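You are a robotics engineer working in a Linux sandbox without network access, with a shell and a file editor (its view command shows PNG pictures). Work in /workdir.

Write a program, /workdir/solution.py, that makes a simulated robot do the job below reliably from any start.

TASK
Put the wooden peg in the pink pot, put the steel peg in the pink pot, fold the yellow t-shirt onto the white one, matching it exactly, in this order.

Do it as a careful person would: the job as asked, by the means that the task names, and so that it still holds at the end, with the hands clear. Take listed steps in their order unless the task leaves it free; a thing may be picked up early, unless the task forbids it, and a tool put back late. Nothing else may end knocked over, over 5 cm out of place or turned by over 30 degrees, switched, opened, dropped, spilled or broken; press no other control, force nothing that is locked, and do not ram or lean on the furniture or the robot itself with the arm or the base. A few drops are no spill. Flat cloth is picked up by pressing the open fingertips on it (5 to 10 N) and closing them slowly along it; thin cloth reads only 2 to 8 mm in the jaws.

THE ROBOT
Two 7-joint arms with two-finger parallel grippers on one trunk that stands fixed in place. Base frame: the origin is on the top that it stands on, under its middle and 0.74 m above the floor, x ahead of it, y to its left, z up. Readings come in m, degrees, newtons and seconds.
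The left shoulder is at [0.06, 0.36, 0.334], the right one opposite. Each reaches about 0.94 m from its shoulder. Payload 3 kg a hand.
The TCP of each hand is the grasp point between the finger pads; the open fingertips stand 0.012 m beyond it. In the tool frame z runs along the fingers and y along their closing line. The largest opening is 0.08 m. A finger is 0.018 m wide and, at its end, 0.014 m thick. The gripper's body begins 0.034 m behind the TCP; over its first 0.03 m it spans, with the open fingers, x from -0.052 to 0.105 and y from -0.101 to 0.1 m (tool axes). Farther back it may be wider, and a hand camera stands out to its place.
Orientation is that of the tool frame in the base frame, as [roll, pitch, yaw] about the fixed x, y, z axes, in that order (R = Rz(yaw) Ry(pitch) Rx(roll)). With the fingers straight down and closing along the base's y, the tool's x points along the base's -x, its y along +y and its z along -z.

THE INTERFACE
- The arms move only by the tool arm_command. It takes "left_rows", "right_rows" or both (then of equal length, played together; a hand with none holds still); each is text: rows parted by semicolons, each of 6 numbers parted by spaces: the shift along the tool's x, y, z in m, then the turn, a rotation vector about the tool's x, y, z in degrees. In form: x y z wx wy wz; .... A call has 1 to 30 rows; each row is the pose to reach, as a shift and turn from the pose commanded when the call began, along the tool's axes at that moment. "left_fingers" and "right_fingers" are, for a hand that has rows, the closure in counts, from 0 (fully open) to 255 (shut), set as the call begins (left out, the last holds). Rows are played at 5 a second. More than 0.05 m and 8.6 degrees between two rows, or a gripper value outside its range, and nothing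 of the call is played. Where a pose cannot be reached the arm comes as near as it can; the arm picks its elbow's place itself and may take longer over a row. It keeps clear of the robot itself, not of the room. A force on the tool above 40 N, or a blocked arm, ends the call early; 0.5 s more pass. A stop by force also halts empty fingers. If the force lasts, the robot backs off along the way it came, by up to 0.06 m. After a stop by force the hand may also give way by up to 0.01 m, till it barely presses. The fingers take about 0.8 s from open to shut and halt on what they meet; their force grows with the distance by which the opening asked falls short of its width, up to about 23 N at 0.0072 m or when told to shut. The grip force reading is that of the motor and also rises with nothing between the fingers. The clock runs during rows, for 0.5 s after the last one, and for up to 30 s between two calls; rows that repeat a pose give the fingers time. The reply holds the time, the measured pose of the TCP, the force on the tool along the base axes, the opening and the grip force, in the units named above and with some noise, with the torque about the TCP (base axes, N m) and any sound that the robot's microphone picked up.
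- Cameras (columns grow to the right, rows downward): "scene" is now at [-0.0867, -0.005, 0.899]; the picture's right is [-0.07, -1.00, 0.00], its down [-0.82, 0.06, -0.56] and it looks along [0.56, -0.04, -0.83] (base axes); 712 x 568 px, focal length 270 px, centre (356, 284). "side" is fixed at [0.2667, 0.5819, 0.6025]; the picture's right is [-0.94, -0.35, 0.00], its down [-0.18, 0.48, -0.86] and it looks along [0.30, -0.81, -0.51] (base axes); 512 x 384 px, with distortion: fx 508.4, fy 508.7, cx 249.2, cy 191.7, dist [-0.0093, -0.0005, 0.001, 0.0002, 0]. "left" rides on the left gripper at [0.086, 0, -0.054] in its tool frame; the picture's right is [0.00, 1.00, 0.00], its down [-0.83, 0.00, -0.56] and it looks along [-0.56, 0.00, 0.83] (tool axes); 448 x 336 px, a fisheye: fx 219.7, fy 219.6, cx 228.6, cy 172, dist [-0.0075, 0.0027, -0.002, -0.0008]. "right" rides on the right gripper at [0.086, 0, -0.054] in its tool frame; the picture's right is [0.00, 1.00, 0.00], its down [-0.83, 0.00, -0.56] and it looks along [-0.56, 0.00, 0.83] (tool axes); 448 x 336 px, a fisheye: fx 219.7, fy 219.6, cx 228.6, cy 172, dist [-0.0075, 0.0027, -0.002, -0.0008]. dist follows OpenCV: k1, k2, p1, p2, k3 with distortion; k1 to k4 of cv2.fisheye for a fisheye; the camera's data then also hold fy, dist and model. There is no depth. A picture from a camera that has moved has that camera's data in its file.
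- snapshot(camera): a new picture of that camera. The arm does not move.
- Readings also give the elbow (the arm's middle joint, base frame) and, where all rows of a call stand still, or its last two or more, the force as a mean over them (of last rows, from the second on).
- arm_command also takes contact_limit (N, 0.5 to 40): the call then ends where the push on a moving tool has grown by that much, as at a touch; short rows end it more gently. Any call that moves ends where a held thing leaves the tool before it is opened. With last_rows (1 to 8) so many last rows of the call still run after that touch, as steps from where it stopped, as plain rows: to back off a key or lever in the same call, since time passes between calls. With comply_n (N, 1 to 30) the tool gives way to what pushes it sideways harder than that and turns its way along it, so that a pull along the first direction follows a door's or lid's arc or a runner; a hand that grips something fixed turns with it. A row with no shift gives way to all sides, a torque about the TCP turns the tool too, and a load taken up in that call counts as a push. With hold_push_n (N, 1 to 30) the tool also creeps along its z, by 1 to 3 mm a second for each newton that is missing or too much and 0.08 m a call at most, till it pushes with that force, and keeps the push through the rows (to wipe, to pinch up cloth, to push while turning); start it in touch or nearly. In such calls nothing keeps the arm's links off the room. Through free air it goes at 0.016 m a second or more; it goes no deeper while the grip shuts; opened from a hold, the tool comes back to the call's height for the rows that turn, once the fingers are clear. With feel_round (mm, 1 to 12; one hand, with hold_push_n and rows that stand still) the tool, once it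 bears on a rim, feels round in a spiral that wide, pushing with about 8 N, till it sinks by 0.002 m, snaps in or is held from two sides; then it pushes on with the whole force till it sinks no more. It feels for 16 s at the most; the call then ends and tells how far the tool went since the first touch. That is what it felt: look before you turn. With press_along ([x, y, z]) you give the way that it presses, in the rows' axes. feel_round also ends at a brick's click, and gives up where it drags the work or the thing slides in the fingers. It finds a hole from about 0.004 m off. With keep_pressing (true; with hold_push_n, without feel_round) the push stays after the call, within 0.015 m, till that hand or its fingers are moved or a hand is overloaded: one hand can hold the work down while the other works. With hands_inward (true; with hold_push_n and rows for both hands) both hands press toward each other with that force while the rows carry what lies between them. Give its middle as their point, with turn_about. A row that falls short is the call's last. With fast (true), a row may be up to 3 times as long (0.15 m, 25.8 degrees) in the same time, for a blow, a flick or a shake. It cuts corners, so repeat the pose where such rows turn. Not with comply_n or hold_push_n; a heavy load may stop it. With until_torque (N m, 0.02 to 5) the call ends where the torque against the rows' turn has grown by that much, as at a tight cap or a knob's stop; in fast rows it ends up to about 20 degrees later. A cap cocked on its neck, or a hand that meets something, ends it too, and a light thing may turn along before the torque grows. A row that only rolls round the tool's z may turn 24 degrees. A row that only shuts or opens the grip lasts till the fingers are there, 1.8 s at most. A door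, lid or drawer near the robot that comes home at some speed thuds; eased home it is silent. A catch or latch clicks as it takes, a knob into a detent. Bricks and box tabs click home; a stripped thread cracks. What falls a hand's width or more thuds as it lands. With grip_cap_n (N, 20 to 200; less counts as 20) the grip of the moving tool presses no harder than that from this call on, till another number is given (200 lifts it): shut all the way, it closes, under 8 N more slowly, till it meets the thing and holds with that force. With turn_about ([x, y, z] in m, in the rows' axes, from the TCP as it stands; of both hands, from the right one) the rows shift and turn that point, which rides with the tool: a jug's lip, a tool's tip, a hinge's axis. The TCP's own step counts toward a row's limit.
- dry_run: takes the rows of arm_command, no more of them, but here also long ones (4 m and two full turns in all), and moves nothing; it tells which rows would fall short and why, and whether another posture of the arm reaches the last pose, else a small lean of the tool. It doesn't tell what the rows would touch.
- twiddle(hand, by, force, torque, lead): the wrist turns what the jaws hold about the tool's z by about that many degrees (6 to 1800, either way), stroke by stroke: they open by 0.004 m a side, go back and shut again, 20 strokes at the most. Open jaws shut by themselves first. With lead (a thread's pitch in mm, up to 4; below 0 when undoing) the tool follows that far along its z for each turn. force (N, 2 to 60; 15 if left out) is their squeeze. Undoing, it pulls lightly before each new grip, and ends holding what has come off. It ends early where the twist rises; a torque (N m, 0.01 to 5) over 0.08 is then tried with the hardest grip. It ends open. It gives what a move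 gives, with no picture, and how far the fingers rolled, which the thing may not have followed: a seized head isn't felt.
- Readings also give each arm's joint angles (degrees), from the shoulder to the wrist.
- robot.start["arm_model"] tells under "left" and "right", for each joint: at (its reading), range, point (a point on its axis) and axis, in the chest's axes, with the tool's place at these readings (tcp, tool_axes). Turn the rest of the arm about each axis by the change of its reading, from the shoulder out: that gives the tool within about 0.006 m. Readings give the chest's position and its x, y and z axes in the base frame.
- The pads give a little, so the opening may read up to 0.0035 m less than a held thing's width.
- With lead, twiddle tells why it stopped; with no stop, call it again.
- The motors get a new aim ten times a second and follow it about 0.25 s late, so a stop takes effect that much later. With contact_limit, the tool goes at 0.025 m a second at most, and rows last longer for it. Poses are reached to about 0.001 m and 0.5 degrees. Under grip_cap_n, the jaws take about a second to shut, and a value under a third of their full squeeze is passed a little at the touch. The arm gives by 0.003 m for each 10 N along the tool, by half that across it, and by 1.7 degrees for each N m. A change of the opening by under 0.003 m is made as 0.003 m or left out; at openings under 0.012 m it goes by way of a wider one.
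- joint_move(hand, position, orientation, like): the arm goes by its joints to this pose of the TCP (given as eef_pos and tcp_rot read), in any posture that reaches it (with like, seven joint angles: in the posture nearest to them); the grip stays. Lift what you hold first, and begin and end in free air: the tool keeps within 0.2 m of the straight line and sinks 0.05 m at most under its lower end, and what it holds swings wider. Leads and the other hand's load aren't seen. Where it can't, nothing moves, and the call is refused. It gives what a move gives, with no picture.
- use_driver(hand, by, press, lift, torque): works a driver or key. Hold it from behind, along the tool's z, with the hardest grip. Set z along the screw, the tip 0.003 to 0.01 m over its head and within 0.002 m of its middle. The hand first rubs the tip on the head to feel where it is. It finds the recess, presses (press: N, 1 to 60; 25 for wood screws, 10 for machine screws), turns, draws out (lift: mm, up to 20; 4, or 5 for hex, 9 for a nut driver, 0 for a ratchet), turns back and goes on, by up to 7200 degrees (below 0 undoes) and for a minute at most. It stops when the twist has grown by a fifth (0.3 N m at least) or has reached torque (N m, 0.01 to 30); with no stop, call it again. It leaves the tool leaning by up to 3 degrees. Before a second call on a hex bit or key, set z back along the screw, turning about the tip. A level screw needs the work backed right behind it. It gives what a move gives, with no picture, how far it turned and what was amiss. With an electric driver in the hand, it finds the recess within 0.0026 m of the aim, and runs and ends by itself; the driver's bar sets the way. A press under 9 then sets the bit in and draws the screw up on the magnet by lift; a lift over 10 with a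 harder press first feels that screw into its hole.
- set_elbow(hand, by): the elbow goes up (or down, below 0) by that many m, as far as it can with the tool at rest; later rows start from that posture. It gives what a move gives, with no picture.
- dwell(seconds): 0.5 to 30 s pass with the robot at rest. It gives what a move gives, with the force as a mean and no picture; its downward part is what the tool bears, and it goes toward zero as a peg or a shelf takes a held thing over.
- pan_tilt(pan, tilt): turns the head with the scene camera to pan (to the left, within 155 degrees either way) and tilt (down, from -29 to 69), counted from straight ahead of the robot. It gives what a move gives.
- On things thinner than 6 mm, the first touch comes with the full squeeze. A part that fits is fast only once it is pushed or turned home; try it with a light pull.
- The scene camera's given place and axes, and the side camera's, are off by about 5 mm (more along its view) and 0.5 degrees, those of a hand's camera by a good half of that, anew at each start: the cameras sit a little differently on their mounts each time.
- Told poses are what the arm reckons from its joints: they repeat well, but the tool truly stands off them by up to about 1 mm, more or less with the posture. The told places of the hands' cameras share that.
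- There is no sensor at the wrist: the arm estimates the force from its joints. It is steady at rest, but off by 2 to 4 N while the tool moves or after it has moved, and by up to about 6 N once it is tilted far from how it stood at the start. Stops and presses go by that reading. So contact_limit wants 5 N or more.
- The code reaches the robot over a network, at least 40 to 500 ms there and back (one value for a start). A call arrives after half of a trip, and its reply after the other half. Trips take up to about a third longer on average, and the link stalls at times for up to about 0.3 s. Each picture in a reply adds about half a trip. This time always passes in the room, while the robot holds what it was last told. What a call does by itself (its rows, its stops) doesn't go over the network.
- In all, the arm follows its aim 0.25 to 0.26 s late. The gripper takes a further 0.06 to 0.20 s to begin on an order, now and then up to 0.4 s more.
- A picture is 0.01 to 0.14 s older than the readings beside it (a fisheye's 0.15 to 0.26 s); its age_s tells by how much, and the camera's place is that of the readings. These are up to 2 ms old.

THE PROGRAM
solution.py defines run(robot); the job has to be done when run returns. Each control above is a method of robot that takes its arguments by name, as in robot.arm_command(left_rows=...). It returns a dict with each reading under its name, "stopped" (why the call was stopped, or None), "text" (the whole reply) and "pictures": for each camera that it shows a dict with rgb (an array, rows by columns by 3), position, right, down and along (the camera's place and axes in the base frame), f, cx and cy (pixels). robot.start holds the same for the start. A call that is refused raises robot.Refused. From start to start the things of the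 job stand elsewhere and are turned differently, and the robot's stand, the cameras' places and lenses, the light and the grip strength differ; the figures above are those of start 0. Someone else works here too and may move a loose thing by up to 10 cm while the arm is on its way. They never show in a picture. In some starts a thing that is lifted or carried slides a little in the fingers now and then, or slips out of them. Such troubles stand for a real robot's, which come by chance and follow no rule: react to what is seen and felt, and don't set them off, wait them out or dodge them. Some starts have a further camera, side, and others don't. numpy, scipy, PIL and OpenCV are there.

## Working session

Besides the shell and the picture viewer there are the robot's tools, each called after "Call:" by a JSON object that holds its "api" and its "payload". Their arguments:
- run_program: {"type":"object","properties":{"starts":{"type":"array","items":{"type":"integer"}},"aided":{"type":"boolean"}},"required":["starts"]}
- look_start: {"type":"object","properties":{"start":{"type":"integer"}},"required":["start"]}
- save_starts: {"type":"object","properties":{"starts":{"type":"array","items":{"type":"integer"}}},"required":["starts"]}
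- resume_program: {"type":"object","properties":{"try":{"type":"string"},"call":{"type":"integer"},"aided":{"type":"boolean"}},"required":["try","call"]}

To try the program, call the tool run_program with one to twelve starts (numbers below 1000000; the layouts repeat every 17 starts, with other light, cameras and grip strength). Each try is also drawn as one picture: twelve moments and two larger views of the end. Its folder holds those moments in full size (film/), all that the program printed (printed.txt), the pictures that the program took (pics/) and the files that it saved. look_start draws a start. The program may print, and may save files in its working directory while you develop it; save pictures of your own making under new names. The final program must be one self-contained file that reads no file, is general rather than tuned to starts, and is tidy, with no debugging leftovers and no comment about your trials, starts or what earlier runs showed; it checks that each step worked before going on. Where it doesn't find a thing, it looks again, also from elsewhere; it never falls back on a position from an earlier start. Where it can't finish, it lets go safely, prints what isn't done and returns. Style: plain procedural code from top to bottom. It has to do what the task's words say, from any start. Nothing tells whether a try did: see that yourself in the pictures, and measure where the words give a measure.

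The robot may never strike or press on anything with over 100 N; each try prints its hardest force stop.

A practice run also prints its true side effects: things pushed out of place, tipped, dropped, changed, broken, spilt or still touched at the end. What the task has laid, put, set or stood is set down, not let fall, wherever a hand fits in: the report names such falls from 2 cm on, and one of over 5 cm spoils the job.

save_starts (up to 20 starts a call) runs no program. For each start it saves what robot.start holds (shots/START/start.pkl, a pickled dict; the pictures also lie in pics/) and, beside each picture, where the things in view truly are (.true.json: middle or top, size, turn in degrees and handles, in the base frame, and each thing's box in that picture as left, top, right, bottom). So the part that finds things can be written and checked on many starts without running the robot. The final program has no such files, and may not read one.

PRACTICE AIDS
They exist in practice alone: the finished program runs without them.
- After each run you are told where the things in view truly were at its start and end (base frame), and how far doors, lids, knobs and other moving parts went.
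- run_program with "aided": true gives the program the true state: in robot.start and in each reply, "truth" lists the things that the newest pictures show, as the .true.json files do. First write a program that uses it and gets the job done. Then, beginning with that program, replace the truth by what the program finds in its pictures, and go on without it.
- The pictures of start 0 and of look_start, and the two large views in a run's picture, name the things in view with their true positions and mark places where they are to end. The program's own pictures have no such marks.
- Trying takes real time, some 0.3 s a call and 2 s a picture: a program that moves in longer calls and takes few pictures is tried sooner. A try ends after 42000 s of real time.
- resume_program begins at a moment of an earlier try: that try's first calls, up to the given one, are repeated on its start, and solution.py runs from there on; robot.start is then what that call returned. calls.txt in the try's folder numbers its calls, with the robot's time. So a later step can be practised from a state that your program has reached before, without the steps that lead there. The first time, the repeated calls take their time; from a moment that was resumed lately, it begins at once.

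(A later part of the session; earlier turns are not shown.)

```bash
cd /workdir && cat dev/b_see.py
```

```text
# ---------------------------------------------------------------- seeing

def project(cam, points):
    """Pixels of points in the base frame."""
    x, y, z = ((np.asarray(points, float) - cam["position"]) @ np.asarray(cam[axis]) for axis in ("right", "down", "along"))
    if cam.get("model") == "fisheye":
        radius = np.hypot(x, y) + 1e-12
        angle = np.arctan2(radius, z)
        scale = np.where(angle < 1.3, angle * np.polyval([*cam["dist"][::-1], 1], angle ** 2) / radius, 1e3)
    else:
        scale = 1 / np.maximum(z, 1e-6)
    return np.stack([cam["cx"] + cam["f"] * x * scale, cam["cy"] + cam.get("fy", cam["f"]) * y * scale], -1)


def top_view(cam, z):
    """A hand's picture laid on the grid at height z, and where it shows that plane past the hand's own fingers."""
    u, v = cv2.split(project(cam, np.dstack([GRID, np.full(GRID.shape[:2], z)])).astype(np.float32))
    right, down = np.abs(u - cam["cx"]) / cam["f"], (v - cam["cy"]) / cam["f"]
    clear = (v > 1) & (np.hypot(right, down) < 0.98) & (down < np.where(right < 0.26, 0.5, 0.24))
    return cv2.remap(cam["rgb"].astype(np.float32), u, v, cv2.INTER_LINEAR), clear


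def cells(points):
    """Grid indices of points."""
    index = np.clip(np.round((points - GRID[0, 0]) / CELL).astype(int), 0, np.array(GRID.shape[:2]) - 1)
    return index[..., 0], index[..., 1]


def within(middle, radius):
    return distance(GRID, middle) < radius


def hull_mask(points):
    mask = np.zeros(GRID.shape[:2], np.uint8)
    cv2.fillConvexPoly(mask, cv2.convexHull(np.stack(cells(points)[::-1], -1).astype(np.int32)), 1)
    return mask > 0


def morph(image, operation, radius):
    size = 2 * int(round(radius / CELL)) + 1
    kernel = cv2.getStructuringElement(cv2.MORPH_ELLIPSE, (size, size))
    return cv2.morphologyEx(image.astype(np.float32), operation, kernel).astype(image.dtype)


def blobs(mask, least):
    """The connected parts of a mask that have at least that area, largest first."""
    _, labels, stats, _ = cv2.connectedComponentsWithStats(mask.astype(np.uint8))
    return [labels == i for i in 1 + np.argsort(-stats[1:, 4]) if stats[i, 4] * CELL ** 2 >= least]


def coloured(image, *names):
    """Where an image has one of the named colours."""
    ranges = {"yellow": (28, 68, 0.46), "teal": (150, 215, 0.2), "blue": (180, 240, 0.16), "pink": (305, 355, 0.22)}
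    hue, saturation, value = cv2.split(cv2.cvtColor(image.astype(np.float32) / 255, cv2.COLOR_RGB2HSV))
    return np.any([(hue > low) & (hue < high) & (saturation > least) & (value > 0.11) for low, high, least in map(ranges.get, names)], axis=0)


def tints(view, blur):
    """Lightness, greenness and blueness as logarithms, so that the light and the colour cast only add a constant."""
    red, green, blue = cv2.split(np.log(cv2.GaussianBlur(view, (0, 0), blur) + 4))
    return (red + green + blue) / 3, green - 0.75 * red - 0.25 * blue, blue - red


def feet_mask():
    return within(SHOULDER["left"], 0.1) | within(SHOULDER["right"], 0.1) | within(MAST, 0.06)


def pile_mask(middle, angle):
    return hull_mask(placed(mirrored([PILE_SIZE / 2, -PILE_SIZE / 2]), middle, angle))


def find_shirt(cam, z=0.005):
    view, clear = top_view(cam, z)
    yellow = morph(coloured(view, "yellow") & S["near"], cv2.MORPH_OPEN, 0.002)
    for cloth in blobs(yellow, 0.008)[:1]:
        whole = ndimage.binary_fill_holes(morph(cloth, cv2.MORPH_CLOSE, 0.004))
        if (whole & clear).sum() > 0.9 * whole.sum():
            return {"mask": whole, "points": GRID[whole], "middle": GRID[whole].mean(0), "area": whole.sum() * CELL ** 2,
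                    "print": morph(whole & coloured(view, "teal"), cv2.MORPH_OPEN, 0.002).sum() * CELL ** 2}


def find_table(cams, shirt):
    """The surface that the robot stands on and that has the colour found around the shirt."""
    ring = morph(shirt["mask"], cv2.MORPH_DILATE, 0.07) & ~morph(shirt["mask"], cv2.MORPH_DILATE, 0.03)
    top = shirt["mask"].copy()
    for cam in cams:
        view, clear = top_view(cam, 0.0)
        if (ring & clear).sum() > 500:
            light, green, blue = (tint - np.median(tint[ring & clear]) for tint in tints(view, 2.5))
            top |= clear & (np.abs(green) < 0.028) & (np.abs(blue) < 0.16) & (light > -0.7)
    return hull_mask(np.vstack([GRID[blobs(morph(top, cv2.MORPH_OPEN, 0.024), 0)[0]], MAST, *SHOULDER.values()]))


def find_tubs(cam):
    """Large blue things that stand on the table."""
    view, clear = top_view(cam, 0.07)
    parts = blobs(morph(coloured(view, "blue") & clear, cv2.MORPH_OPEN, 0.02), 0.01)
    return [part for part in parts if S["table"][part].mean() > 0.2]


def find_pot(cam):
    """The middle of the pot's rim, and how much of its bottom is covered."""
    view, clear = top_view(cam, POT_TOP)
    pink = morph(coloured(view, "pink") & S["near"], cv2.MORPH_OPEN, 0.004)
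    for part in blobs(morph(pink, cv2.MORPH_CLOSE, 0.016), 0.003):
        middle, radius = cv2.minEnclosingCircle(GRID[part].astype(np.float32))
        if 0.9 < radius / POT_RADIUS < 1.4 and hull_mask(GRID[part]).sum() * CELL ** 2 > 0.75 * np.pi * POT_RADIUS ** 2:
            middle = middle + unit(heading(np.subtract(middle, cam["position"][:2]))) * max(0, radius - POT_RADIUS)
            return {"middle": middle, "covered": (within(middle, 0.04) & ~coloured(view, "pink")).sum() * CELL ** 2}


def detail(tint):
    """A tint less its background, which takes shadows away but not slim things."""
    coarse = np.clip((tint - np.median(tint)) * 70 + 128, 0, 255).astype(np.uint8)
    return (coarse - cv2.medianBlur(coarse, 25).astype(np.float32)) / 70


def find_peg(cam, kind):
    """A slim patch of sharp edges on the bare table: wooden if it is browner than the table, else steel."""
    view, clear = top_view(cam, PEG_SIZE[2] * 0.75)
    light, _, blue = tints(view, 0.8)
    if not (S["table"] & clear).any():
        return None
    dark = morph(light < np.percentile(light[S["table"] & clear], 70) - 1.15, cv2.MORPH_OPEN, 0.01)
    large = blobs(morph(coloured(view, "pink", "blue", "yellow"), cv2.MORPH_CLOSE, 0.004), 0.0025)
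    pile = morph(pile_mask(S["pile"]["middle"], S["pile"]["angle"]), cv2.MORPH_DILATE, 0.04)
    bare = morph(S["table"] & clear & ~np.any([feet_mask(), pile, dark, *large], axis=0), cv2.MORPH_ERODE, 0.008)
    window = ndimage.find_objects((S["table"] & clear).astype(int))[0]
    light, blue, bare = detail(light[window]), detail(blue[window]), bare[window]
    edges = np.minimum(np.hypot(*np.gradient(light)) + np.hypot(*np.gradient(blue)), 0.1)
    mean = lambda image, shape: cv2.filter2D(image, -1, (shape / shape.sum()).astype(np.float32))
    best = {"score": 0.018}
    for angle in np.arange(0, 180, 6.0):
        along, across = cv2.split(local(CELL * (np.moveaxis(np.indices((65, 65)), 0, -1) - 32), 0, angle))
        outside = np.maximum(np.abs(along) - PEG_SIZE[0] / 2, np.abs(across) - PEG_SIZE[1] / 2) - 0.002
        body, ring = np.clip(0.5 - outside / CELL, 0, 1), (outside > 0.002) * (outside < 0.016) * (1 + 3 * (np.abs(across) < 0.01))
        halves = [mean(edges * bare, body * (along * end > 0)) for end in (1, -1)]
        scores = 0.3 * np.maximum(*halves) + 0.7 * np.minimum(*halves) - 1.5 * mean(edges, ring)
        scores *= (mean(blue, body) < -0.06) == (kind == "wooden")
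        if scores.max() > best["score"]:
            best = {"middle": GRID[window][np.unravel_index(scores.argmax(), scores.shape)], "angle": angle, "score": scores.max()}
    return best if "middle" in best else None


def find_pile(cam):
    """The white shirt, a little bluer than the table: its middle and the heading away from its collar."""
    view, clear = top_view(cam, PILE_TOP - 0.008)
    light, _, blue = tints(view, 1.5)
    plain = S["table"] & clear & ~feet_mask() & ~morph(coloured(view, "pink", "blue", "yellow"), cv2.MORPH_DILATE, 0.002)
    if plain.sum() < 10000:
        return None
    blue = np.clip(blue - np.percentile(blue[plain], 35), -0.03, 0.12) * plain
    contrast = 1.5 * cv2.blur(blue, (80, 80)) - cv2.blur(blue, (170, 170)) / (cv2.blur(plain.astype(np.float32), (170, 170)) + 0.05)
    middle = GRID[np.unravel_index(np.argmax(np.where(plain, contrast, -1)), plain.shape)]
    inner, outer = np.median(blue[within(middle, 0.07) & plain]), np.median(blue[within(middle, 0.22) & ~within(middle, 0.14) & plain])
    for white in blobs(morph(plain & within(middle, 0.19) & (blue > (inner + outer) / 2), cv2.MORPH_OPEN, 0.008), 0.025)[:1]:
        middle, angle, size = box_of(GRID[hull_mask(GRID[white])], 0, 45)
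        angle += 90 * (size[0] < size[1])
        along, across = cv2.split(local(GRID, middle, angle))
        rough = np.hypot(*np.gradient(light))
        back, front = (rough[(np.abs(along - s) < 0.03) & (np.abs(across) < 0.05)].mean() for s in (-0.065, 0.065))
        if inner - outer > 0.025 and np.abs(np.sort(size)[::-1] - PILE_SIZE).max() < 0.035:
            return {"middle": middle, "angle": wrap(angle + 180 * (front > back))}


def find_hem(shirt):
    """The end of the outline that is square and as wide as the body: its corners and the heading into the shirt."""
    ends = []
    for angle in np.arange(0, 360, 2.0):
        points = local(shirt["points"][::3], 0, angle)
        start = np.percentile(points[:, 0], 0.5)
        end = points[points[:, 0] < start + 0.14]
        low, high = np.percentile(end[:, 1], [0.5, 99.5])
        fill = 3 * len(end) * CELL ** 2 / (0.142 * (high - low + 0.004))
        ends.append((fill - 2 * max(0, abs(high - low - SHIRT_WIDTH) - 0.015), angle, start))
    score, angle, _ = max(ends)
    for _ in range(2):
        points = local(shirt["points"], 0, angle)
        corners = placed([points[np.argsort(points[:, 0] - 0.8 * side * points[:, 1])[:6]].mean(0) + [-0.003, side * 0.003] for side in (1, -1)], 0, angle)
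        angle += np.clip(wrap(heading(corners[0] - corners[1]) - 90 - angle), -12, 12)
    return {"score": score, "angle": wrap(angle), "corners": corners}


def body_frame(shirt, hem):
    """The middle of the hem, the heading from there to the collar, and the shirt's length."""
    origin, angle = hem["corners"].mean(0), hem["angle"]
    for weight in (0, 4):
        points = local(shirt["points"], origin, angle)
        centre = points[np.abs(points[:, 1]) < max(0.085, np.abs(points[:, 1]).min() + 0.01)]
        length = np.percentile(centre[:, 0], 99.9)
        neck = (length, np.percentile(centre[centre[:, 0] > length - 0.022, 1], [2, 98]).mean())
        slope, offset = np.polyfit(*np.transpose([(s, span(points, 1, s).mean()) for s in np.arange(0.04, 0.23, 0.02)] + [neck] * weight), 1)
        origin, angle = placed([0, offset], origin, angle), angle + np.degrees(np.arctan(slope))
    return origin, angle, length


def flaws(shirt, origin, angle, length):
    """The areas by which the shirt's body and its shoulders differ clearly from those of one lying flat."""
    half = np.array(SHIRT_OUTLINE) * [np.clip(length / SHIRT_LENGTH, 0.95, 1.03), 1]
    flat = np.zeros(GRID.shape[:2], np.uint8)
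    cv2.fillPoly(flat, [np.stack(cells(placed(np.vstack([half, half[::-1] * [1, -1]]), origin, angle))[::-1], -1).astype(np.int32)], 1)
    wrong = morph(flat > 0, cv2.MORPH_ERODE, 0.008) & ~shirt["mask"] | shirt["mask"] & ~morph(flat > 0, cv2.MORPH_DILATE, 0.008)
    along, across = np.abs(local(GRID[wrong], origin, angle)).T
    return [part.sum() * CELL ** 2 for part in (along < 0.22, (along > 0.3) & (across < 0.15), (along > 0.22) & (across > 0.15))]


def search(find, hand, place, height, yaw=-90):
    """Looks for a thing from over a place and, failing that, from higher up and from around it."""
    for shift, up, turn in (((0, 0), 0, 0), ((0, 0), 0.2, 90), ((-0.05, 0.15), 0.25, 90), ((-0.05, -0.15), 0.25, 90), ((-0.15, 0), 0.3, 0)):
        thing = find(look(hand, np.add(place, shift), min(height + up, 0.6), wrap(yaw + turn, 181)))
        if thing is not None:
            return thing
        say("   not found from", shift, up, turn)


def from_above(find, hand, place):
    """A small thing as seen from straight over it, wherever it is now."""
    for _ in range(4):
        thing = search(find, hand, place, 0.26, wrap(S["aim"][hand][3], 180))
        if thing is None or distance(thing["middle"], S["last look"]["position"]) < 0.035:
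            break
        place = thing["middle"]
    return thing


def need(thing, trouble):
    """Passes a thing or a success on, or else ends the job with that trouble."""
    if not thing:
        raise RuntimeError(trouble)
    return thing


def survey():
    """Finds the shirt, the table, what stands on it and the pile."""
    S["near"] = within(np.array([0.3, 0]), 0.65)
    for x, y in ((0.43, 0.26), (0.33, 0.2), (0.5, 0.33)):
        travel({h: camera_pose(h, np.array([x, SIDE[h] * y]), 0.55, 0) for h in HANDS}, 0.08)
        cams = [snap(h) for h in HANDS]
        seen = lambda find: next((thing for thing in map(find, cams) if thing), None)
        S["shirt"] = seen(find_shirt)
        if S["shirt"]:
            S["table"] = find_table(cams, S["shirt"])
            S["pile"] = seen(find_pile)
            if S["pile"]:
                S["near"] = morph(S["table"], cv2.MORPH_DILATE, 0.03)
                S["tubs"] = seen(find_tubs) or []
                return sorted(cams, key=lambda cam: -distance(cam["position"], S["pile"]["middle"]))
    raise RuntimeError("the yellow shirt or the pile was not found")
```

```bash
cd /workdir && cat dev/c_plan.py && cat dev/d_pegs.py
```

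```text
# ---------------------------------------------------------------- choosing places

def room_around(masks):
    """For each cell, the distance to the nearest of the masks; below zero inside them."""
    taken = np.any(masks, axis=0)
    return (ndimage.distance_transform_edt(~taken) - ndimage.distance_transform_edt(taken)) * CELL


def map_room(*more):
    """Where hands can go low, and where cloth can lie."""
    tall = [feet_mask(), within(S["pot"]["middle"], POT_RADIUS), *S["tubs"]]
    S["hand room"] = room_around(tall)
    S["cloth room"] = room_around([~S["table"], *tall, *more])


def reach_cost(hand, places, z=0.0):
    radius = distance(places, SHOULDER[hand])
    nearest, farthest = (0.345, 0.76) if z < 0.1 else (0.27, 0.785 - 0.25 * (z - 0.15) ** 2)
    return 0.02 * (radius - 0.55) ** 2 + 2 * np.maximum(0, nearest - radius) ** 2 + 6 * np.maximum(0, radius - farthest) ** 2


def bump_cost(places, closing, camera):
    """How far a low hand's body and camera would come too near to standing things."""
    parts = [unit(closing) * k for k in (-0.075, -0.035, 0.035, 0.075)] + [camera * 0.08]
    return sum(4 * np.maximum(0, 0.05 - S["hand room"][cells(places + part)]) ** 2 for part in parts)


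def grip_cost(places, closing, z):
    """Of two hands at their places: reach, standing things, and the arms' crossing."""
    apart = np.reshape(places["left"] - places["right"], (-1, 2))[0]
    outward = unit(closing + 90) * np.sign(unit(closing + 90) @ apart)
    cost = 0.1 * max(0, 0.3 * np.linalg.norm(apart) - apart[1]) ** 2
    for hand in HANDS:
        cost = cost + reach_cost(hand, places[hand], z) + (z < 0.1) * bump_cost(places[hand], closing, SIDE[hand] * outward)
    return cost


def place_cost(origins, angle, outline, grips):
    """Of cloth and of the grips on it. Its outline is a list of (place along it, half width there);
    a grip is (left hand's point, right hand's, closing heading, height, whether the hands may swap)."""
    at = lambda point: origins + placed(point, 0, angle)
    cost = sum(10 * np.maximum(0, 0.015 - S["cloth room"][cells(at((s, t)))]) ** 2 for s, half in outline for t in np.linspace(-half, half, 6))
    for a, b, closing, z, either in grips:
        ways = [(a, b), (b, a)] if either else [(a, b)]
        cost = cost + np.min([grip_cost({"left": at(left), "right": at(right)}, angle + closing, z) for left, right in ways], axis=0)
    return cost


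def best_place(angles, outline, grips, extra=lambda origins, angle: 0):
    """The origin and heading on the table that cost least."""
    origins = GRID[::5, ::5][S["table"][::5, ::5]]
    costs = np.array([place_cost(origins, angle, outline, grips) + extra(origins, angle) for angle in angles])
    i, j = np.unravel_index(costs.argmin(), costs.shape)
    say("   place", origins[j].round(3), angles[i], "cost %.4f" % costs.min())
    return origins[j], float(angles[i])


def side_by_side(s, half, z):
    return (s, half), (s, -half), 0, z, False


def spreading_place(heap):
    """Where the hands end when they lay the shirt down by its sleeves, and the way they go."""
    outline = [(0.05, 0.21), (0.02, 0.23), (-0.08, 0.17), (-0.17, 0.16), (-0.26, 0.16), (-0.34, 0.14)]
    half = SLEEVE_SPAN / 2 - 0.022
    grips = [side_by_side(0, half, 0), side_by_side(-0.34, half, 0.4), side_by_side(-0.23, HEM_GRIP, 0)]
    extra = lambda origins, angle: 0.3 * distance(origins - unit(angle) * 0.12, heap) ** 2 + 3e-6 * angle ** 2
    return best_place(np.arange(-60, 61, 5), outline, grips, extra)


def turning_place():
    """Where the hem can be laid so that each hand reaches both of its corners."""
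    outline = [(0, 0.16), (0.1, 0.16), (0.2, 0.16), (0.28, 0.2), (0.34, 0.18)]
    grips = [side_by_side(0, HEM_GRIP, 0), side_by_side(0, -HEM_GRIP, 0), side_by_side(0.3, -HEM_GRIP, 0.4)]
    return best_place(np.arange(70, 111, 5), outline, grips)


def folding_place():
    """Where the flat shirt can lie with all grips of its folds in reach."""
    outline = [(0, 0.156), (0.08, 0.156), (0.16, 0.156), (0.26, 0.21), (0.35, 0.225), (0.39, 0.14), (SHIRT_LENGTH, 0.05)]
    grips = [side_by_side(0, HEM_GRIP, 0), side_by_side(0.42, HEM_GRIP, 0.48), side_by_side(0, PACKET_GRIP, 0), side_by_side(0.39, PACKET_GRIP, 0)]
    grips += [((0.016, side * 0.156), (0.36, side * 0.21), 90, 0, True) for side in (1, -1)]
    return best_place(np.arange(-60, 71, 3), outline, grips)


def stacking_place(pile, side):
    """Where the pile, pushed from one side, is in the reach of both hands."""
    outline = [(s, 0.08) for s in (-0.11, 0, 0.125)]
    grips = [side_by_side(0.1, PACKET_GRIP, 0.12), side_by_side(-0.13, PACKET_GRIP, 0.3)]
    lengths = np.arange(0.05, 0.42, 0.01)
    options = []
    for turn in np.arange(-18, 19, 2):
        angle = pile["angle"] + turn
        lane = pile["middle"] + unit(angle - 90 * side) * lengths[:, None]
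        cost = place_cost(lane, angle, outline, grips) + 0.1 * np.cumsum(place_cost(lane, angle, outline, [])) + 0.02 * lengths + 2e-5 * turn ** 2
        options.append((cost.min(), tuple(lane[cost.argmin()]), angle))
    say("   stack", min(options))
    return {"middle": np.array(min(options)[1]), "angle": min(options)[2]}


def resting_place(fold, angle):
    """Where the folded shirt can wait, as straight behind its fold as may be."""
    outline = [(s, 0.105) for s in (0, 0.08, 0.16, 0.23)]
    extra = lambda origins, a: local(origins, fold, angle) ** 2 @ [0.02, 0.2] + 3e-6 * (a - angle) ** 2
    return best_place(angle + np.arange(-30, 31, 5), outline, [side_by_side(0, PACKET_GRIP, 0)], extra)


def assign(a, b, closing):
    """Which hand takes which of two points."""
    return min({"left": a, "right": b}, {"left": b, "right": a}, key=lambda places: grip_cost(places, closing, 0))


def best_hand(*places):
    return min(HANDS, key=lambda hand: sum(reach_cost(hand, place) for place in places))


# ---------------------------------------------------------------- the pegs

def has_peg(hand):
    return 0.008 < jaws(hand) < 0.026


def free_yaw(hand, place, yaws):
    """Of some yaws, the one that keeps the hand clear of standing things and turns it least."""
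    cost = lambda yaw: bump_cost(place, yaw + 90, -unit(yaw)) + 1e-3 * twist_cost(hand, yaw, place) + 2e-6 * abs(yaw - S["aim"][hand][3])
    return min((wound(hand, yaw, place) for yaw in yaws), key=cost)


def grasp_peg(hand, kind, peg):
    """Takes the peg across its middle and lifts it; near the other arm's foot the wrist leans away. Gives the grip's pose, or None."""
    map_room()
    middle, foot = peg["middle"], SHOULDER[other(hand)]
    yaw = free_yaw(hand, middle, [peg["angle"], peg["angle"] + 180])
    tilt = lean(yaw, heading(foot - middle), np.clip(390 * (0.2 - distance(foot, middle)), 0, 25))
    height = 0.0175 if tilt.any() else 0.02 if bump_cost(middle, yaw + 90, -unit(yaw)) else 0.0145
    at = lambda z: {hand: np.array([*middle, z, yaw, *tilt])}
    if tilt.any():
        travel({hand: at(0.13)[hand] + [*unit(heading(middle - foot)) * 0.12, 0, 0, 0, 0]})
    travel(at(0.09), 0.08)
    seen = find_peg(snap(hand), kind)
    say("   hover", kind, peg, seen, truth(kind))
    if seen and seen["score"] > 0.028 and distance(seen["middle"], middle) > 0.022:
        return None
    if move([at(0.042)], 0.05, 0.12) and move([at(height)], contact_limit=8):
        play(rows_in_place([hand], 5), 0)
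    tell("peg shut")
    move([at(height + 0.066 + 0.0007 * abs(tilt[0]))], None if has_peg(hand) else 0.05, 0.12)
    if tilt.any():
        move([shifted([hand], unit(heading(middle - foot)) * 0.1, 0)], speed=0.12)
    return at(height)[hand] if has_peg(hand) else None


def set_in_pot(hand, grip, below):
    """Carries the held peg over the pot and sets it down inside, across the one below. True if it got there."""
    reach_down = grip[2] + PEG_SIZE[0] / 2 * np.sin(np.radians(abs(grip[4])))
    first = grip[3] if below is None else below + 90
    S["hand room"] = room_around([feet_mask(), *S["tubs"]])
    for _ in range(4):
        middle = S["pot"]["middle"]
        yaw = free_yaw(hand, middle, first + np.arange(0, 360, 15 if bump_cost(middle, first + 90, -unit(first)) else 180))
        at = lambda z: {hand: [*middle, z, yaw, 0, 0]}
        move([at(reach_down + 0.066)], speed=0.15)
        seen = find_pot(snap(hand))
        say("   over", S["pot"], seen, truth("pink"), truth("wooden"), truth("steel"))
        if seen is None and has_peg(hand):
            move([at(0.2)])
            seen = find_pot(snap(hand))
        if seen is None or not has_peg(hand):
            return False
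        if distance(seen["middle"], middle) < 0.011:
            break
        S["pot"] = seen
    rest = max(reach_down, grip[2] + (0 if below is None else PEG_SIZE[2] - 0.002)) + 0.005
    move([at(reach_down + 0.058)], speed=0.1)
    move([at(rest)], contact_limit=6)
    tell("peg down")
    inside = has_peg(hand) and measured(hand)[2] < reach_down + 0.034
    if inside:
        play(rows_in_place([hand], 4), 0.032)
    move([at(reach_down + 0.08)], speed=0.12)
    return inside


def lay_back(hand, grip):
    """Sets a peg that did not go in down where it was taken, to take it anew."""
    move([{hand: grip + [0, 0, 0.075, 0, 0, 0]}, {hand: grip + [0, 0, 0.02, 0, 0, 0]}], speed=0.12)
    move([{hand: grip}], contact_limit=6)
    let_go([hand])


def put_peg(hand, kind, cams, below):
    """Puts a peg in the pot and sees it lie there. Gives the heading along which it lies."""
    find = lambda cam: find_peg(cam, kind)
    covered = S["pot"]["covered"]
    place = max(filter(None, map(find, cams + [S["last look"]])), key=lambda peg: peg["score"], default=S["pot"])["middle"]
    for _ in range(6):
        peg = need(from_above(find, hand, place), "the %s peg was not found" % kind)
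        place, grip = peg["middle"], grasp_peg(hand, kind, peg)
        inside = grip is not None and set_in_pot(hand, grip, below)
        yaw = S["aim"][hand][3]
        if has_peg(hand):
            lay_back(hand, grip)
        aimed_at = S["pot"]["middle"]
        S["pot"] = need(from_above(find_pot, hand, aimed_at), "the pot was not found")
        say("   in pot?", kind, inside, S["pot"], covered, truth(kind))
        if S["pot"]["covered"] > 0.0003 + (0 if inside and distance(S["pot"]["middle"], aimed_at) < 0.015 else covered):
            return yaw
    raise RuntimeError("the %s peg could not be put in the pot" % kind)


def choose_peg_hand(cams):
    """The hand that reaches the pot best, which it then looks into."""
    place = next(filter(None, map(find_pot, cams)), S["shirt"])["middle"]
    hand = best_hand(place, *(peg["middle"] for peg in (find_peg(cams[0], "wooden"),) if peg))
    S["pot"] = need(from_above(find_pot, hand, place), "the pot was not found")
    return hand
```

```bash
cd /workdir && cat dev/e_shirt.py
```

```text
# ---------------------------------------------------------------- handling cloth

def see_shirt(place, height=0.57, z=0.005):
    shirt = S["shirt"] = need(search(lambda cam: find_shirt(cam, z), "left", place, height), "the yellow shirt was not found")
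    say("see: area %.4f print %.4f" % (shirt["area"], shirt["print"]), truth("yellow"))
    tell("see")
    return shirt


def pinch(edges, into, yaws, opening=0.038, bite=0.022, floor=0.0, least=0.001, scoop=True):
    """Presses the open fingertips on the cloth's edge and closes them along it. True if every hand has cloth."""
    hands = list(edges)
    at = lambda z: {h: [*(edges[h] + unit(into) * (bite - opening / 2)), floor + TIP + z, yaws[h], 0, 0] for h in hands}
    apart = edges[hands[0]] - edges[hands[-1]]
    wider = unit(heading(apart)) * max(0, 0.14 - np.linalg.norm(apart) / 2) * (len(hands) - 1)
    if not travel({h: eased(h, pose + np.array([*wider * (1 if h == hands[0] else -1), 0, 0, 0, 0])) for h, pose in at(0.17).items()}, opening):
        return False
    for attempt in range(3):
        play(rows_to([at(0)], 0.025, rows_to([at(0.016)], 0.03) if attempt else rows_to([at(0.085), at(0.016)])), opening)
        tell("pressed")
        push = {h: S["reply"][h + "_wrist_force"][2] for h in hands}
        shift = {h: np.array([*unit(into) * (opening / 2 - 0.004) * scoop, np.clip((push[h] - 9) * 0.0003, -0.002, 0.004)]) for h in hands}
        if not play(rows_in_place(hands, 4, shift), 0):
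            play(rows_in_place(hands, 4), 0)
        tell("shut")
        hands = [h for h in hands if jaws(h) < least]
        if not hands or attempt == 2:
            break
        bite, opening = bite + 0.01, opening + 0.006
        play(rows_to([shifted(hands, (0, 0), 0.016)], 0.08, rows_in_place(hands, 3)), opening)
    return holding(edges)


def holding(hands):
    return all(0.001 <= jaws(h) < 0.025 for h in hands)


def let_go(hands, wipe=(0, 0), opening=0.04):
    """Opens the jaws, strokes the pinched edge flat and rises."""
    rows = rows_to([shifted(hands, wipe, 0.01)], 0.08, rows_in_place(hands, 4))
    rows = rows_to([{h: eased(h, [*pose[:2], pose[2] + 0.1, pose[3], 0, 0]) for h, pose in rows[-1].items()}], after=rows)
    if not play(rows, opening):
        move([shifted(hands, (0, 0), 0.1)], opening)


def carry(legs, speed=0.22):
    """Carries cloth along. True if every hand got to the end with it."""
    move(legs, speed=speed)
    tell("carried")
    return holding(legs[-1]) and all(np.linalg.norm(measured(h)[:3] - pose[:3]) < 0.03 for h, pose in legs[-1].items())


def put_down():
    """Lowers whatever the hands still hold to the table before they open."""
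    hands = [h for h in HANDS if holding([h])]
    if hands:
        low = {h: eased(h, [*S["aim"][h][:2], 0.07, S["aim"][h][3], 0, 0]) for h in hands if S["aim"][h][2] > 0.07}
        if low and all(S["table"][cells(pose[:2])] for pose in low.values()):
            move([low], speed=0.12)
    for hand in HANDS:
        if jaws(hand) < 0.03 or S["aim"][hand][2] < 0.1:
            let_go([hand], opening=0.05)


# ---------------------------------------------------------------- laying the shirt flat

def outward_yaws(across):
    return {"left": across - 180, "right": across}


def spread(shirt):
    """Takes the two points farthest apart, draws them apart in the air and lays the shirt down."""
    hull = cv2.convexHull(shirt["points"].astype(np.float32))[:, 0].astype(float)
    gaps = distance(hull[:, None], hull[None])
    a, b = hull[list(np.unravel_index(gaps.argmax(), gaps.shape))]
    ends = assign(a, b, heading(a - b) + 90)
    across = wrap(heading(ends["left"] - ends["right"]) - 90) + 90
    end, angle = spreading_place(shirt["middle"])
    at = lambda s, z: pair(end + unit(angle) * s, angle + 90, SLEEVE_SPAN / 2 - 0.022, z)
    if not pinch({h: ends[h] - SIDE[h] * 0.022 * unit(across) for h in HANDS}, across - 90, outward_yaws(across), 0.05, 0.025, scoop=False):
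        return False
    lift = {h: S["aim"][h] + [*(SIDE[h] * 0.02 * unit(across)), 0.08, 0, 0, 0] for h in HANDS}
    if not carry([lift, at(-0.28, 0.41), at(-0.34, 0.38), at(0, 0.035)]):
        return False
    let_go(HANDS, unit(angle) * 0.02, 0.05)
    S["shirt"]["middle"] = end - unit(angle) * 0.12
    return True


def print_in_sight():
    """Whether the head's camera sees the print on the shirt that hangs by its hem."""
    cam = snap("scene")
    middle = (S["aim"]["left"] + S["aim"]["right"])[:3] / 2 - [0, 0, 0.3]
    column, row = project(cam, middle).astype(int)
    count = coloured(cam["rgb"], "teal")[max(row - 14, 0):row + 14, max(column - 18, 0):column + 18].sum()
    say("   print pixels", count)
    return count > 12


def shake(toward):
    """Shakes the hanging shirt out and lets it come to rest."""
    reach, up, hold, count = P("shake", SHAKE)
    play([shifted(HANDS, unit(toward) * reach * (-1) ** k, up * (-1) ** k) for k in range(count) for _ in range(hold)] + [shifted(HANDS, (0, 0), 0)] * 4, fast=True)
    tell("shaken")
    return holding(HANDS)


SHAKE = (0.04, 0, 1, 6)


def hang_out(hem, turned):
    """Hangs the shirt by its hem. Lays it back up for folding or, if it faces the wrong way, aside for the hands to change corners."""
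    corners = dict(zip(HANDS, hem["corners"]))
    across = wrap(heading(corners["left"] - corners["right"]) - 90) + 90
    if not -25 < across < 205:
        corners, across = dict(zip(HANDS, hem["corners"][::-1])), wrap(across + 90) + 90
    half = min(P("half", HEM_GRIP), distance(*hem["corners"]) / 2)
    origin, angle = folding_place()
    at = lambda s, z, tilt=0: pair(origin + unit(angle) * s, angle + 90, half, z, tilt)
    if not pinch({h: corners[h] - SIDE[h] * 0.014 * unit(across) for h in HANDS}, hem["angle"], outward_yaws(across), 0.035, 0.02):
        return None
    if not carry([shifted(HANDS, unit(hem["angle"]) * 0.08, 0.2), at(0.27, 0.5)]):
        return None
    snap("scene")  # DEBUG
    if P("tension", False) and turned:  # DEBUG
        for w in np.arange(0.137, 0.156, 0.003):  # DEBUG
            play(rows_to([pair(origin + unit(angle) * 0.27, angle + 90, w, 0.5)]) * 3); tell("half %.3f" % w)  # DEBUG
        snap("scene")  # DEBUG
        move([at(0.27, 0.5)])  # DEBUG
    if not (shake(angle) and carry([at(0.42 + P("drag", 0), 0.48, 10)], 0.15)):
        return None
    snap("scene") if turned is not None else 0  # DEBUG
    if turned is True or turned is None and print_in_sight():
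        outcome, legs = "flat", [at(0.42 + P("drag", 0), 0.44, 10), at(0.24, 0.25), at(0.07, 0.07), at(0, 0.025)]
    else:
        start = (origin + unit(angle) * 0.3, angle + 90)
        origin, angle = turning_place()
        at = lambda s, z: pair(origin + unit(angle) * s, angle - 90, half, z)
        halfway = pair((start[0] + origin + unit(angle) * 0.15) / 2, (start[1] + angle - 90) / 2, half, 0.48)
        outcome, legs = "aside", [halfway, at(0.28, 0.46), at(0.3, 0.33), at(0.06, 0.07), at(0, 0.024)]
        if P("pleat", True):
            legs = [halfway, at(0.3, 0.47), at(0.3, 0.43), at(0.11, 0.24), at(0.165, 0.185), at(0.05, 0.06), at(0, 0.024)]
    if not carry(legs):
        return None
    let_go(HANDS, unit(angle) * -0.02)
    S["shirt"]["middle"] = origin + unit(angle) * 0.2
    return outcome


def lay_flat():
    """Works the shirt until it lies open and back up. Gives it with its frame."""
    outcome = None
    for _ in range(12):
        shirt = see_shirt(S["shirt"]["middle"])
        hem = find_hem(shirt)
        origin, angle, length = body_frame(shirt, hem)
        say("   hem score %.3f length %.3f" % (hem["score"], length), origin.round(3), angle, outcome)
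        is_open = hem["score"] > 0.9 and shirt["area"] > 0.126 and length > SHIRT_LENGTH - 0.035
        if outcome == "flat" and is_open and shirt["print"] < 0.0005:
            return shirt, origin, angle, length
        if hem["score"] > 0.85 and shirt["area"] > 0.06:
            known = True if outcome == "aside" else False if outcome == "flat" and is_open else None
            outcome = hang_out(hem, known)
        else:
            outcome = spread(shirt) and "spread"
        if not outcome:
            put_down()
    raise RuntimeError("the shirt could not be laid flat")


# ---------------------------------------------------------------- folding

def fold_over(edges, goals, toward, end_z, **grip):
    """Pinches the edge points and turns them over onto the goal points."""
    away = {h: edges[h] - edges.get(other(h), SHOULDER[other(h)]) for h in edges}
    cost = lambda h, yaw: 0.1 * (twist_cost(h, yaw, edges[h]) + twist_cost(h, yaw, goals[h])) + unit(yaw) @ unit(heading(away[h]))
    yaws = {h: min((wound(h, toward + turn, edges[h]) for turn in (90, -90)), key=lambda yaw: cost(h, yaw)) for h in edges}
    if not pinch(edges, toward, yaws, **grip):
        return False
    starts = {h: S["aim"][h] for h in edges}
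    ends = {h: goals[h] - unit(toward) * (unit(toward) @ (starts[h][:2] - edges[h]) + 0.004) for h in edges}

    def arc(h, part):
        z = starts[h][2] + (end_z - starts[h][2]) * part + 0.375 * distance(ends[h], starts[h]) * np.sin(np.pi * part)
        return eased(h, [*(starts[h][:2] + (ends[h] - starts[h][:2]) * (1 - np.cos(np.pi * part)) / 2), z, yaws[h], 0, 0])

    steps = max(8, int(max(distance(goals[h], edges[h]) for h in edges) / 0.028))
    parts = np.insert(np.linspace(0, 1, steps + 1)[1:], -1, 1 - 0.33 / steps)
    done = carry([{h: arc(h, part) for h in edges} for part in parts], 0.245)
    let_go(edges, unit(toward) * 0.02) if done else put_down()
    return done


def fold_sides(shirt, origin, angle, length):
    """Turns each side with its sleeve onto the back, the hem's end a little narrower. Gives the strip, or None."""
    for side in (1, -1):
        for attempt in range(3):
            points = local(shirt["points"], origin, angle) * [1, side]
            hem = np.array([span(points, 0, min(0.13, span(points, 1, 0.025)[1] - 0.02))[0] + 0.016, span(points, 1, 0.025)[1]])
            sleeve = np.array([length - 0.065, span(points, 1, length - 0.065, 0.004)[1]])
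            if attempt and points[:, 1].max() > sleeve[1] + 0.02:
                sleeve = points[np.argmax(points[:, 1] - (points[:, 0] < 0.2))]
            creases = (P("hem_crease", 0.085), PILE_SIZE[1] / 2 - 0.002)
            moves = [(placed(point * [1, side], origin, angle), placed([point[0], side * (2 * crease - point[1])], origin, angle), point[1] - crease)
                     for point, crease in zip((hem, sleeve), creases)]
            say("   side", side, hem, sleeve)
            hands = {h: moves[place is not moves[0][0]] for h, place in assign(moves[0][0], moves[1][0], angle + 90).items()}
            hands = {h: job for h, job in hands.items() if job[2] > 0.03}
            if not hands:
                break
            if attempt == 2:
                return None
            if not fold_over({h: job[0] for h, job in hands.items()}, {h: job[1] for h, job in hands.items()}, angle - 90 * side, 0.024):
                put_down()
            shirt = see_shirt(origin + unit(angle) * 0.21, 0.5)
    return shirt


def fold_half(strip, origin, angle):
    """Turns the hem onto the shoulders, a little short of them. Gives the packet, or None."""
    points = local(strip["points"], origin, angle)
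    low, high = (np.mean([span(points, 1, s).mean() for s in stretch]) for stretch in ((0.02, 0.04, 0.06), (0.3, 0.33, 0.36)))
    neck = span(points, 0, high, 0.07)[1]
    edges = {h: placed([span(points, 0, low + SIDE[h] * PACKET_GRIP)[0], low + SIDE[h] * PACKET_GRIP], origin, angle) for h in HANDS}
    goals = {h: placed([neck - P("short", 0.03), high + SIDE[h] * PACKET_GRIP], origin, angle) for h in HANDS}
    if not fold_over(edges, goals, angle, 0.032, opening=0.04, bite=0.024, floor=0.002):
        put_down()
    return see_packet(origin + unit(angle) * 0.32, angle)


def see_packet(place, angle, floor=0.0):
    """The folded shirt's outline and rectangle; the heading runs from its fold into it."""
    packet = see_shirt(place, 0.42, floor + 0.015)
    packet["middle"], packet["angle"], packet["size"] = box_of(packet["points"], angle, 15)
    packet["neat"] = np.abs(packet["size"] - PILE_SIZE).max() < 0.03 and packet["area"] > 0.88 * np.prod(packet["size"])
    say("   packet", packet["middle"].round(3), packet["angle"], packet["size"].round(3), "fill %.3f" % (packet["area"] / np.prod(packet["size"])), packet["neat"])
    return packet


def fold_shirt():
    """Gives the shirt folded to the pile's size, back up."""
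    for _ in range(3):
        shirt, origin, angle, length = lay_flat()
        strip = fold_sides(shirt, origin, angle, length)
        if strip:
            packet = fold_half(strip, origin, angle)
            if packet["size"][0] > 0.38 and packet["size"][1] < 0.22:
                packet = fold_half(packet, origin, angle)
            if packet["neat"]:
                return packet
    raise RuntimeError("the shirt did not fold neatly")


# ---------------------------------------------------------------- stacking

def take_fold(packet, floor=0.0):
    """Pinches all layers of the folded shirt near both ends of its fold."""
    middle, angle = packet["middle"], packet["angle"]
    points = local(packet["points"], middle, angle)
    across = wrap(angle, 180) + 90
    edges = [placed([span(points, 0, t)[0], t], middle, angle) for t in (PACKET_GRIP, -PACKET_GRIP)]
    edges = dict(zip(HANDS, sorted(edges, key=lambda edge: -edge @ unit(across))))
    return pinch(edges, angle, outward_yaws(across), P("fw", 0.052), P("fbite", 0.03), floor + 0.004, least=0.0032, scoop=floor == 0)


def draw_back(packet):
    """Draws the folded shirt along the table to where it is out of the pile's way."""
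    fold = packet["middle"] - unit(packet["angle"]) * packet["size"][0] / 2
    place, angle = resting_place(fold, packet["angle"])
    if distance(place, fold) < 0.02:
        return packet
    if take_fold(packet):
        carry([shifted(HANDS, unit(packet["angle"]) * -0.02, 0.014), *(pair(place + unit(angle) * 0.012, angle + 90, PACKET_GRIP, z) for z in (0.03, 0.024))], 0.15)
    let_go(HANDS, unit(angle) * -0.02, 0.045)
    return {"middle": place + unit(angle) * 0.11, "angle": angle}


def push_pile(pile, goal, tilt):
    """Slides the pile with the open fingertips against the long side of its lowest shirt."""
    way = heading(goal["middle"] - pile["middle"])
    side = np.sign(np.sin(np.radians(pile["angle"] - way)))
    hand = best_hand(S["home"]["middle"])
    travel({other(hand): parked(other(hand))})

    def at(part, angle, gap, z):
        place = placed([0, side * (PILE_SIZE[1] / 2 + gap)], pile["middle"] + (goal["middle"] - pile["middle"]) * part, angle)
        return {hand: [*place, z, wound(hand, angle + 90 * side, S["home"]["middle"]), -tilt, 0]}

    along = pile["angle"] + np.clip(wrap(way + 90 * side - pile["angle"]), -20, 20)
    z = P("push_z", 0.0165)
    travel(at(0, pile["angle"], 0.05, 0.16), 0.08)
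    if move([at(0, pile["angle"], 0.042, 0.04)]) and move([at(0, pile["angle"], 0.04, z)], speed=0.06):
        move([at(0, pile["angle"], 0.013, z), at(0.2, along, 0.013, z), at(0.8, along, 0.013, z), at(1, goal["angle"], 0.013, z + 0.001)], speed=0.08)
    tell("pushed")
    back = unit(goal["angle"] + 90 * side) * 0.025
    move([shifted([hand], back, 0.006), shifted([hand], 2 * back, 0.15)])


def see_pile(place):
    pile = need(search(find_pile, "left", place, 0.42), "the pile was not found")
    say("   pile", pile, truth("folded white"), truth("folded blue"))
    return pile


def lay_on(pile, packet, floor=0.0):
    """Hangs the folded shirt by its fold and lays it on the pile, collar first, which turns it front up."""
    if not take_fold(packet, floor):
        return False
    length = packet["size"][0]
    hang, touch, end = length - 0.015, P("touch", -0.132), length / 2 - 0.021
    at = lambda s, z: pair(pile["middle"] + unit(pile["angle"]) * s, pile["angle"] + 90, PACKET_GRIP, PILE_TOP + TIP + z)
    lift = [shifted(HANDS, unit(packet["angle"]) * s, z) for s, z in ((0.03, 0.1), (0.11, 0.21), (0.13, 0.27 - floor))]
    bulge = P("bulge", 0.014)
    if not carry(lift + [at(touch - 0.02, hang + 0.04)], 0.15):
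        return False
    if not carry([at(touch, hang), at((touch + end) / 2 + bulge, hang / 2 + bulge), at(end - 0.015, 0.035), at(end, 0.016)], 0.12):
        return False
    let_go(HANDS, unit(pile["angle"]) * 0.02, 0.05)
    return True


def misfit(packet, pile):
    """How far the shirt sticks out over the pile's edges, and how far it falls short of them."""
    low, high = np.percentile(local(packet["points"], pile["middle"], pile["angle"]), [0.2, 99.8], axis=0)
    over = np.concatenate([high, -low]) - np.tile(PILE_SIZE / 2, 2)
    say("   misfit", over.round(3))
    return over.max(), -over.min()


def stack(packet):
    """Brings the pile within reach of both hands, lays the shirt on it and pushes it back. True if the shirt matches it."""
    home = S["home"] = see_pile(S["pile"]["middle"])
    side = SIDE[best_hand(home["middle"])]
    map_room()
    goal = stacking_place(home, side)
    lane = pile_mask(home["middle"], home["angle"]) | pile_mask(goal["middle"], goal["angle"])
    map_room(morph(hull_mask(GRID[lane]), cv2.MORPH_DILATE, 0.015))
    packet = draw_back(packet)
    pile = home
    for _ in range(3):
        if distance(pile["middle"], goal["middle"]) > 0.04:
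            push_pile(pile, goal, 15)
            pile = S["away"] = see_pile(goal["middle"])
    packet = see_packet(packet["middle"], packet["angle"])
    laid = lay_on(pile, packet)
    if not laid:
        put_down()
    packet = see_packet(pile["middle"], pile["angle"] + 180, PILE_TOP)
    out, short = misfit(packet, pile)
    snap("side") if "side" in S["robot"].start["pictures"] else None  # DEBUG
    return_pile(pile, packet)
    return laid and packet["neat"] and packet["print"] > 0.0005 and out < 0.018 and short < 0.025


def return_pile(pile, packet):
    """Pushes the pile back to where it stood, following it by the shirt on top."""
    for _ in range(3):
        if distance(pile["middle"], S["home"]["middle"]) < 0.025:
            S["away"] = None
            return
        push_pile(pile, S["home"], 32)
        before, packet = packet, see_packet(S["home"]["middle"], S["home"]["angle"] + 180, PILE_TOP)
        pile = S["away"] = {"middle": pile["middle"] + packet["middle"] - before["middle"], "angle": pile["angle"] + wrap(packet["angle"] - before["angle"])}
        say("   back", pile, S["home"], truth("folded white"), truth("folded blue"))


# ---------------------------------------------------------------- the job

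def run(robot):
    S.update(robot=robot, reply=robot.start, moving=[], away=None, table=np.ones(GRID.shape[:2], bool))
    S["aim"] = {hand: measured(hand) for hand in HANDS}
    todo = ["put the wooden peg in the pot", "put the steel peg in the pot", "fold the yellow shirt", "match it to the white one"]
    try:
        cams = survey()
        hand, below = choose_peg_hand(cams), None
        say("survey", hand, S["pile"], S["pot"], len(S["tubs"]), truth("pink"))
        for kind in ("wooden", "steel"):
            below = put_peg(hand, kind, cams, below)
            todo.pop(0)
        if P("pegs_only", False): return  # DEBUG
        map_room(pile_mask(S["pile"]["middle"], S["pile"]["angle"]))
        packet = fold_shirt()
        todo.pop(0)
        need(stack(packet), "the shirt does not lie squarely on the pile")
        todo.pop(0)
    except (RuntimeError, robot.Refused) as trouble:
        say("TROUBLE", trouble, __import__("traceback").format_exc())
        print("Stopped:", trouble)
        put_down()
    travel({hand: parked(hand) for hand in HANDS}, 0.08)
    if S["away"]:
        todo.append("push the pile back to its place")
    print("Not done: " + "; ".join(todo) if todo else "Done.")
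    tell("end")
```

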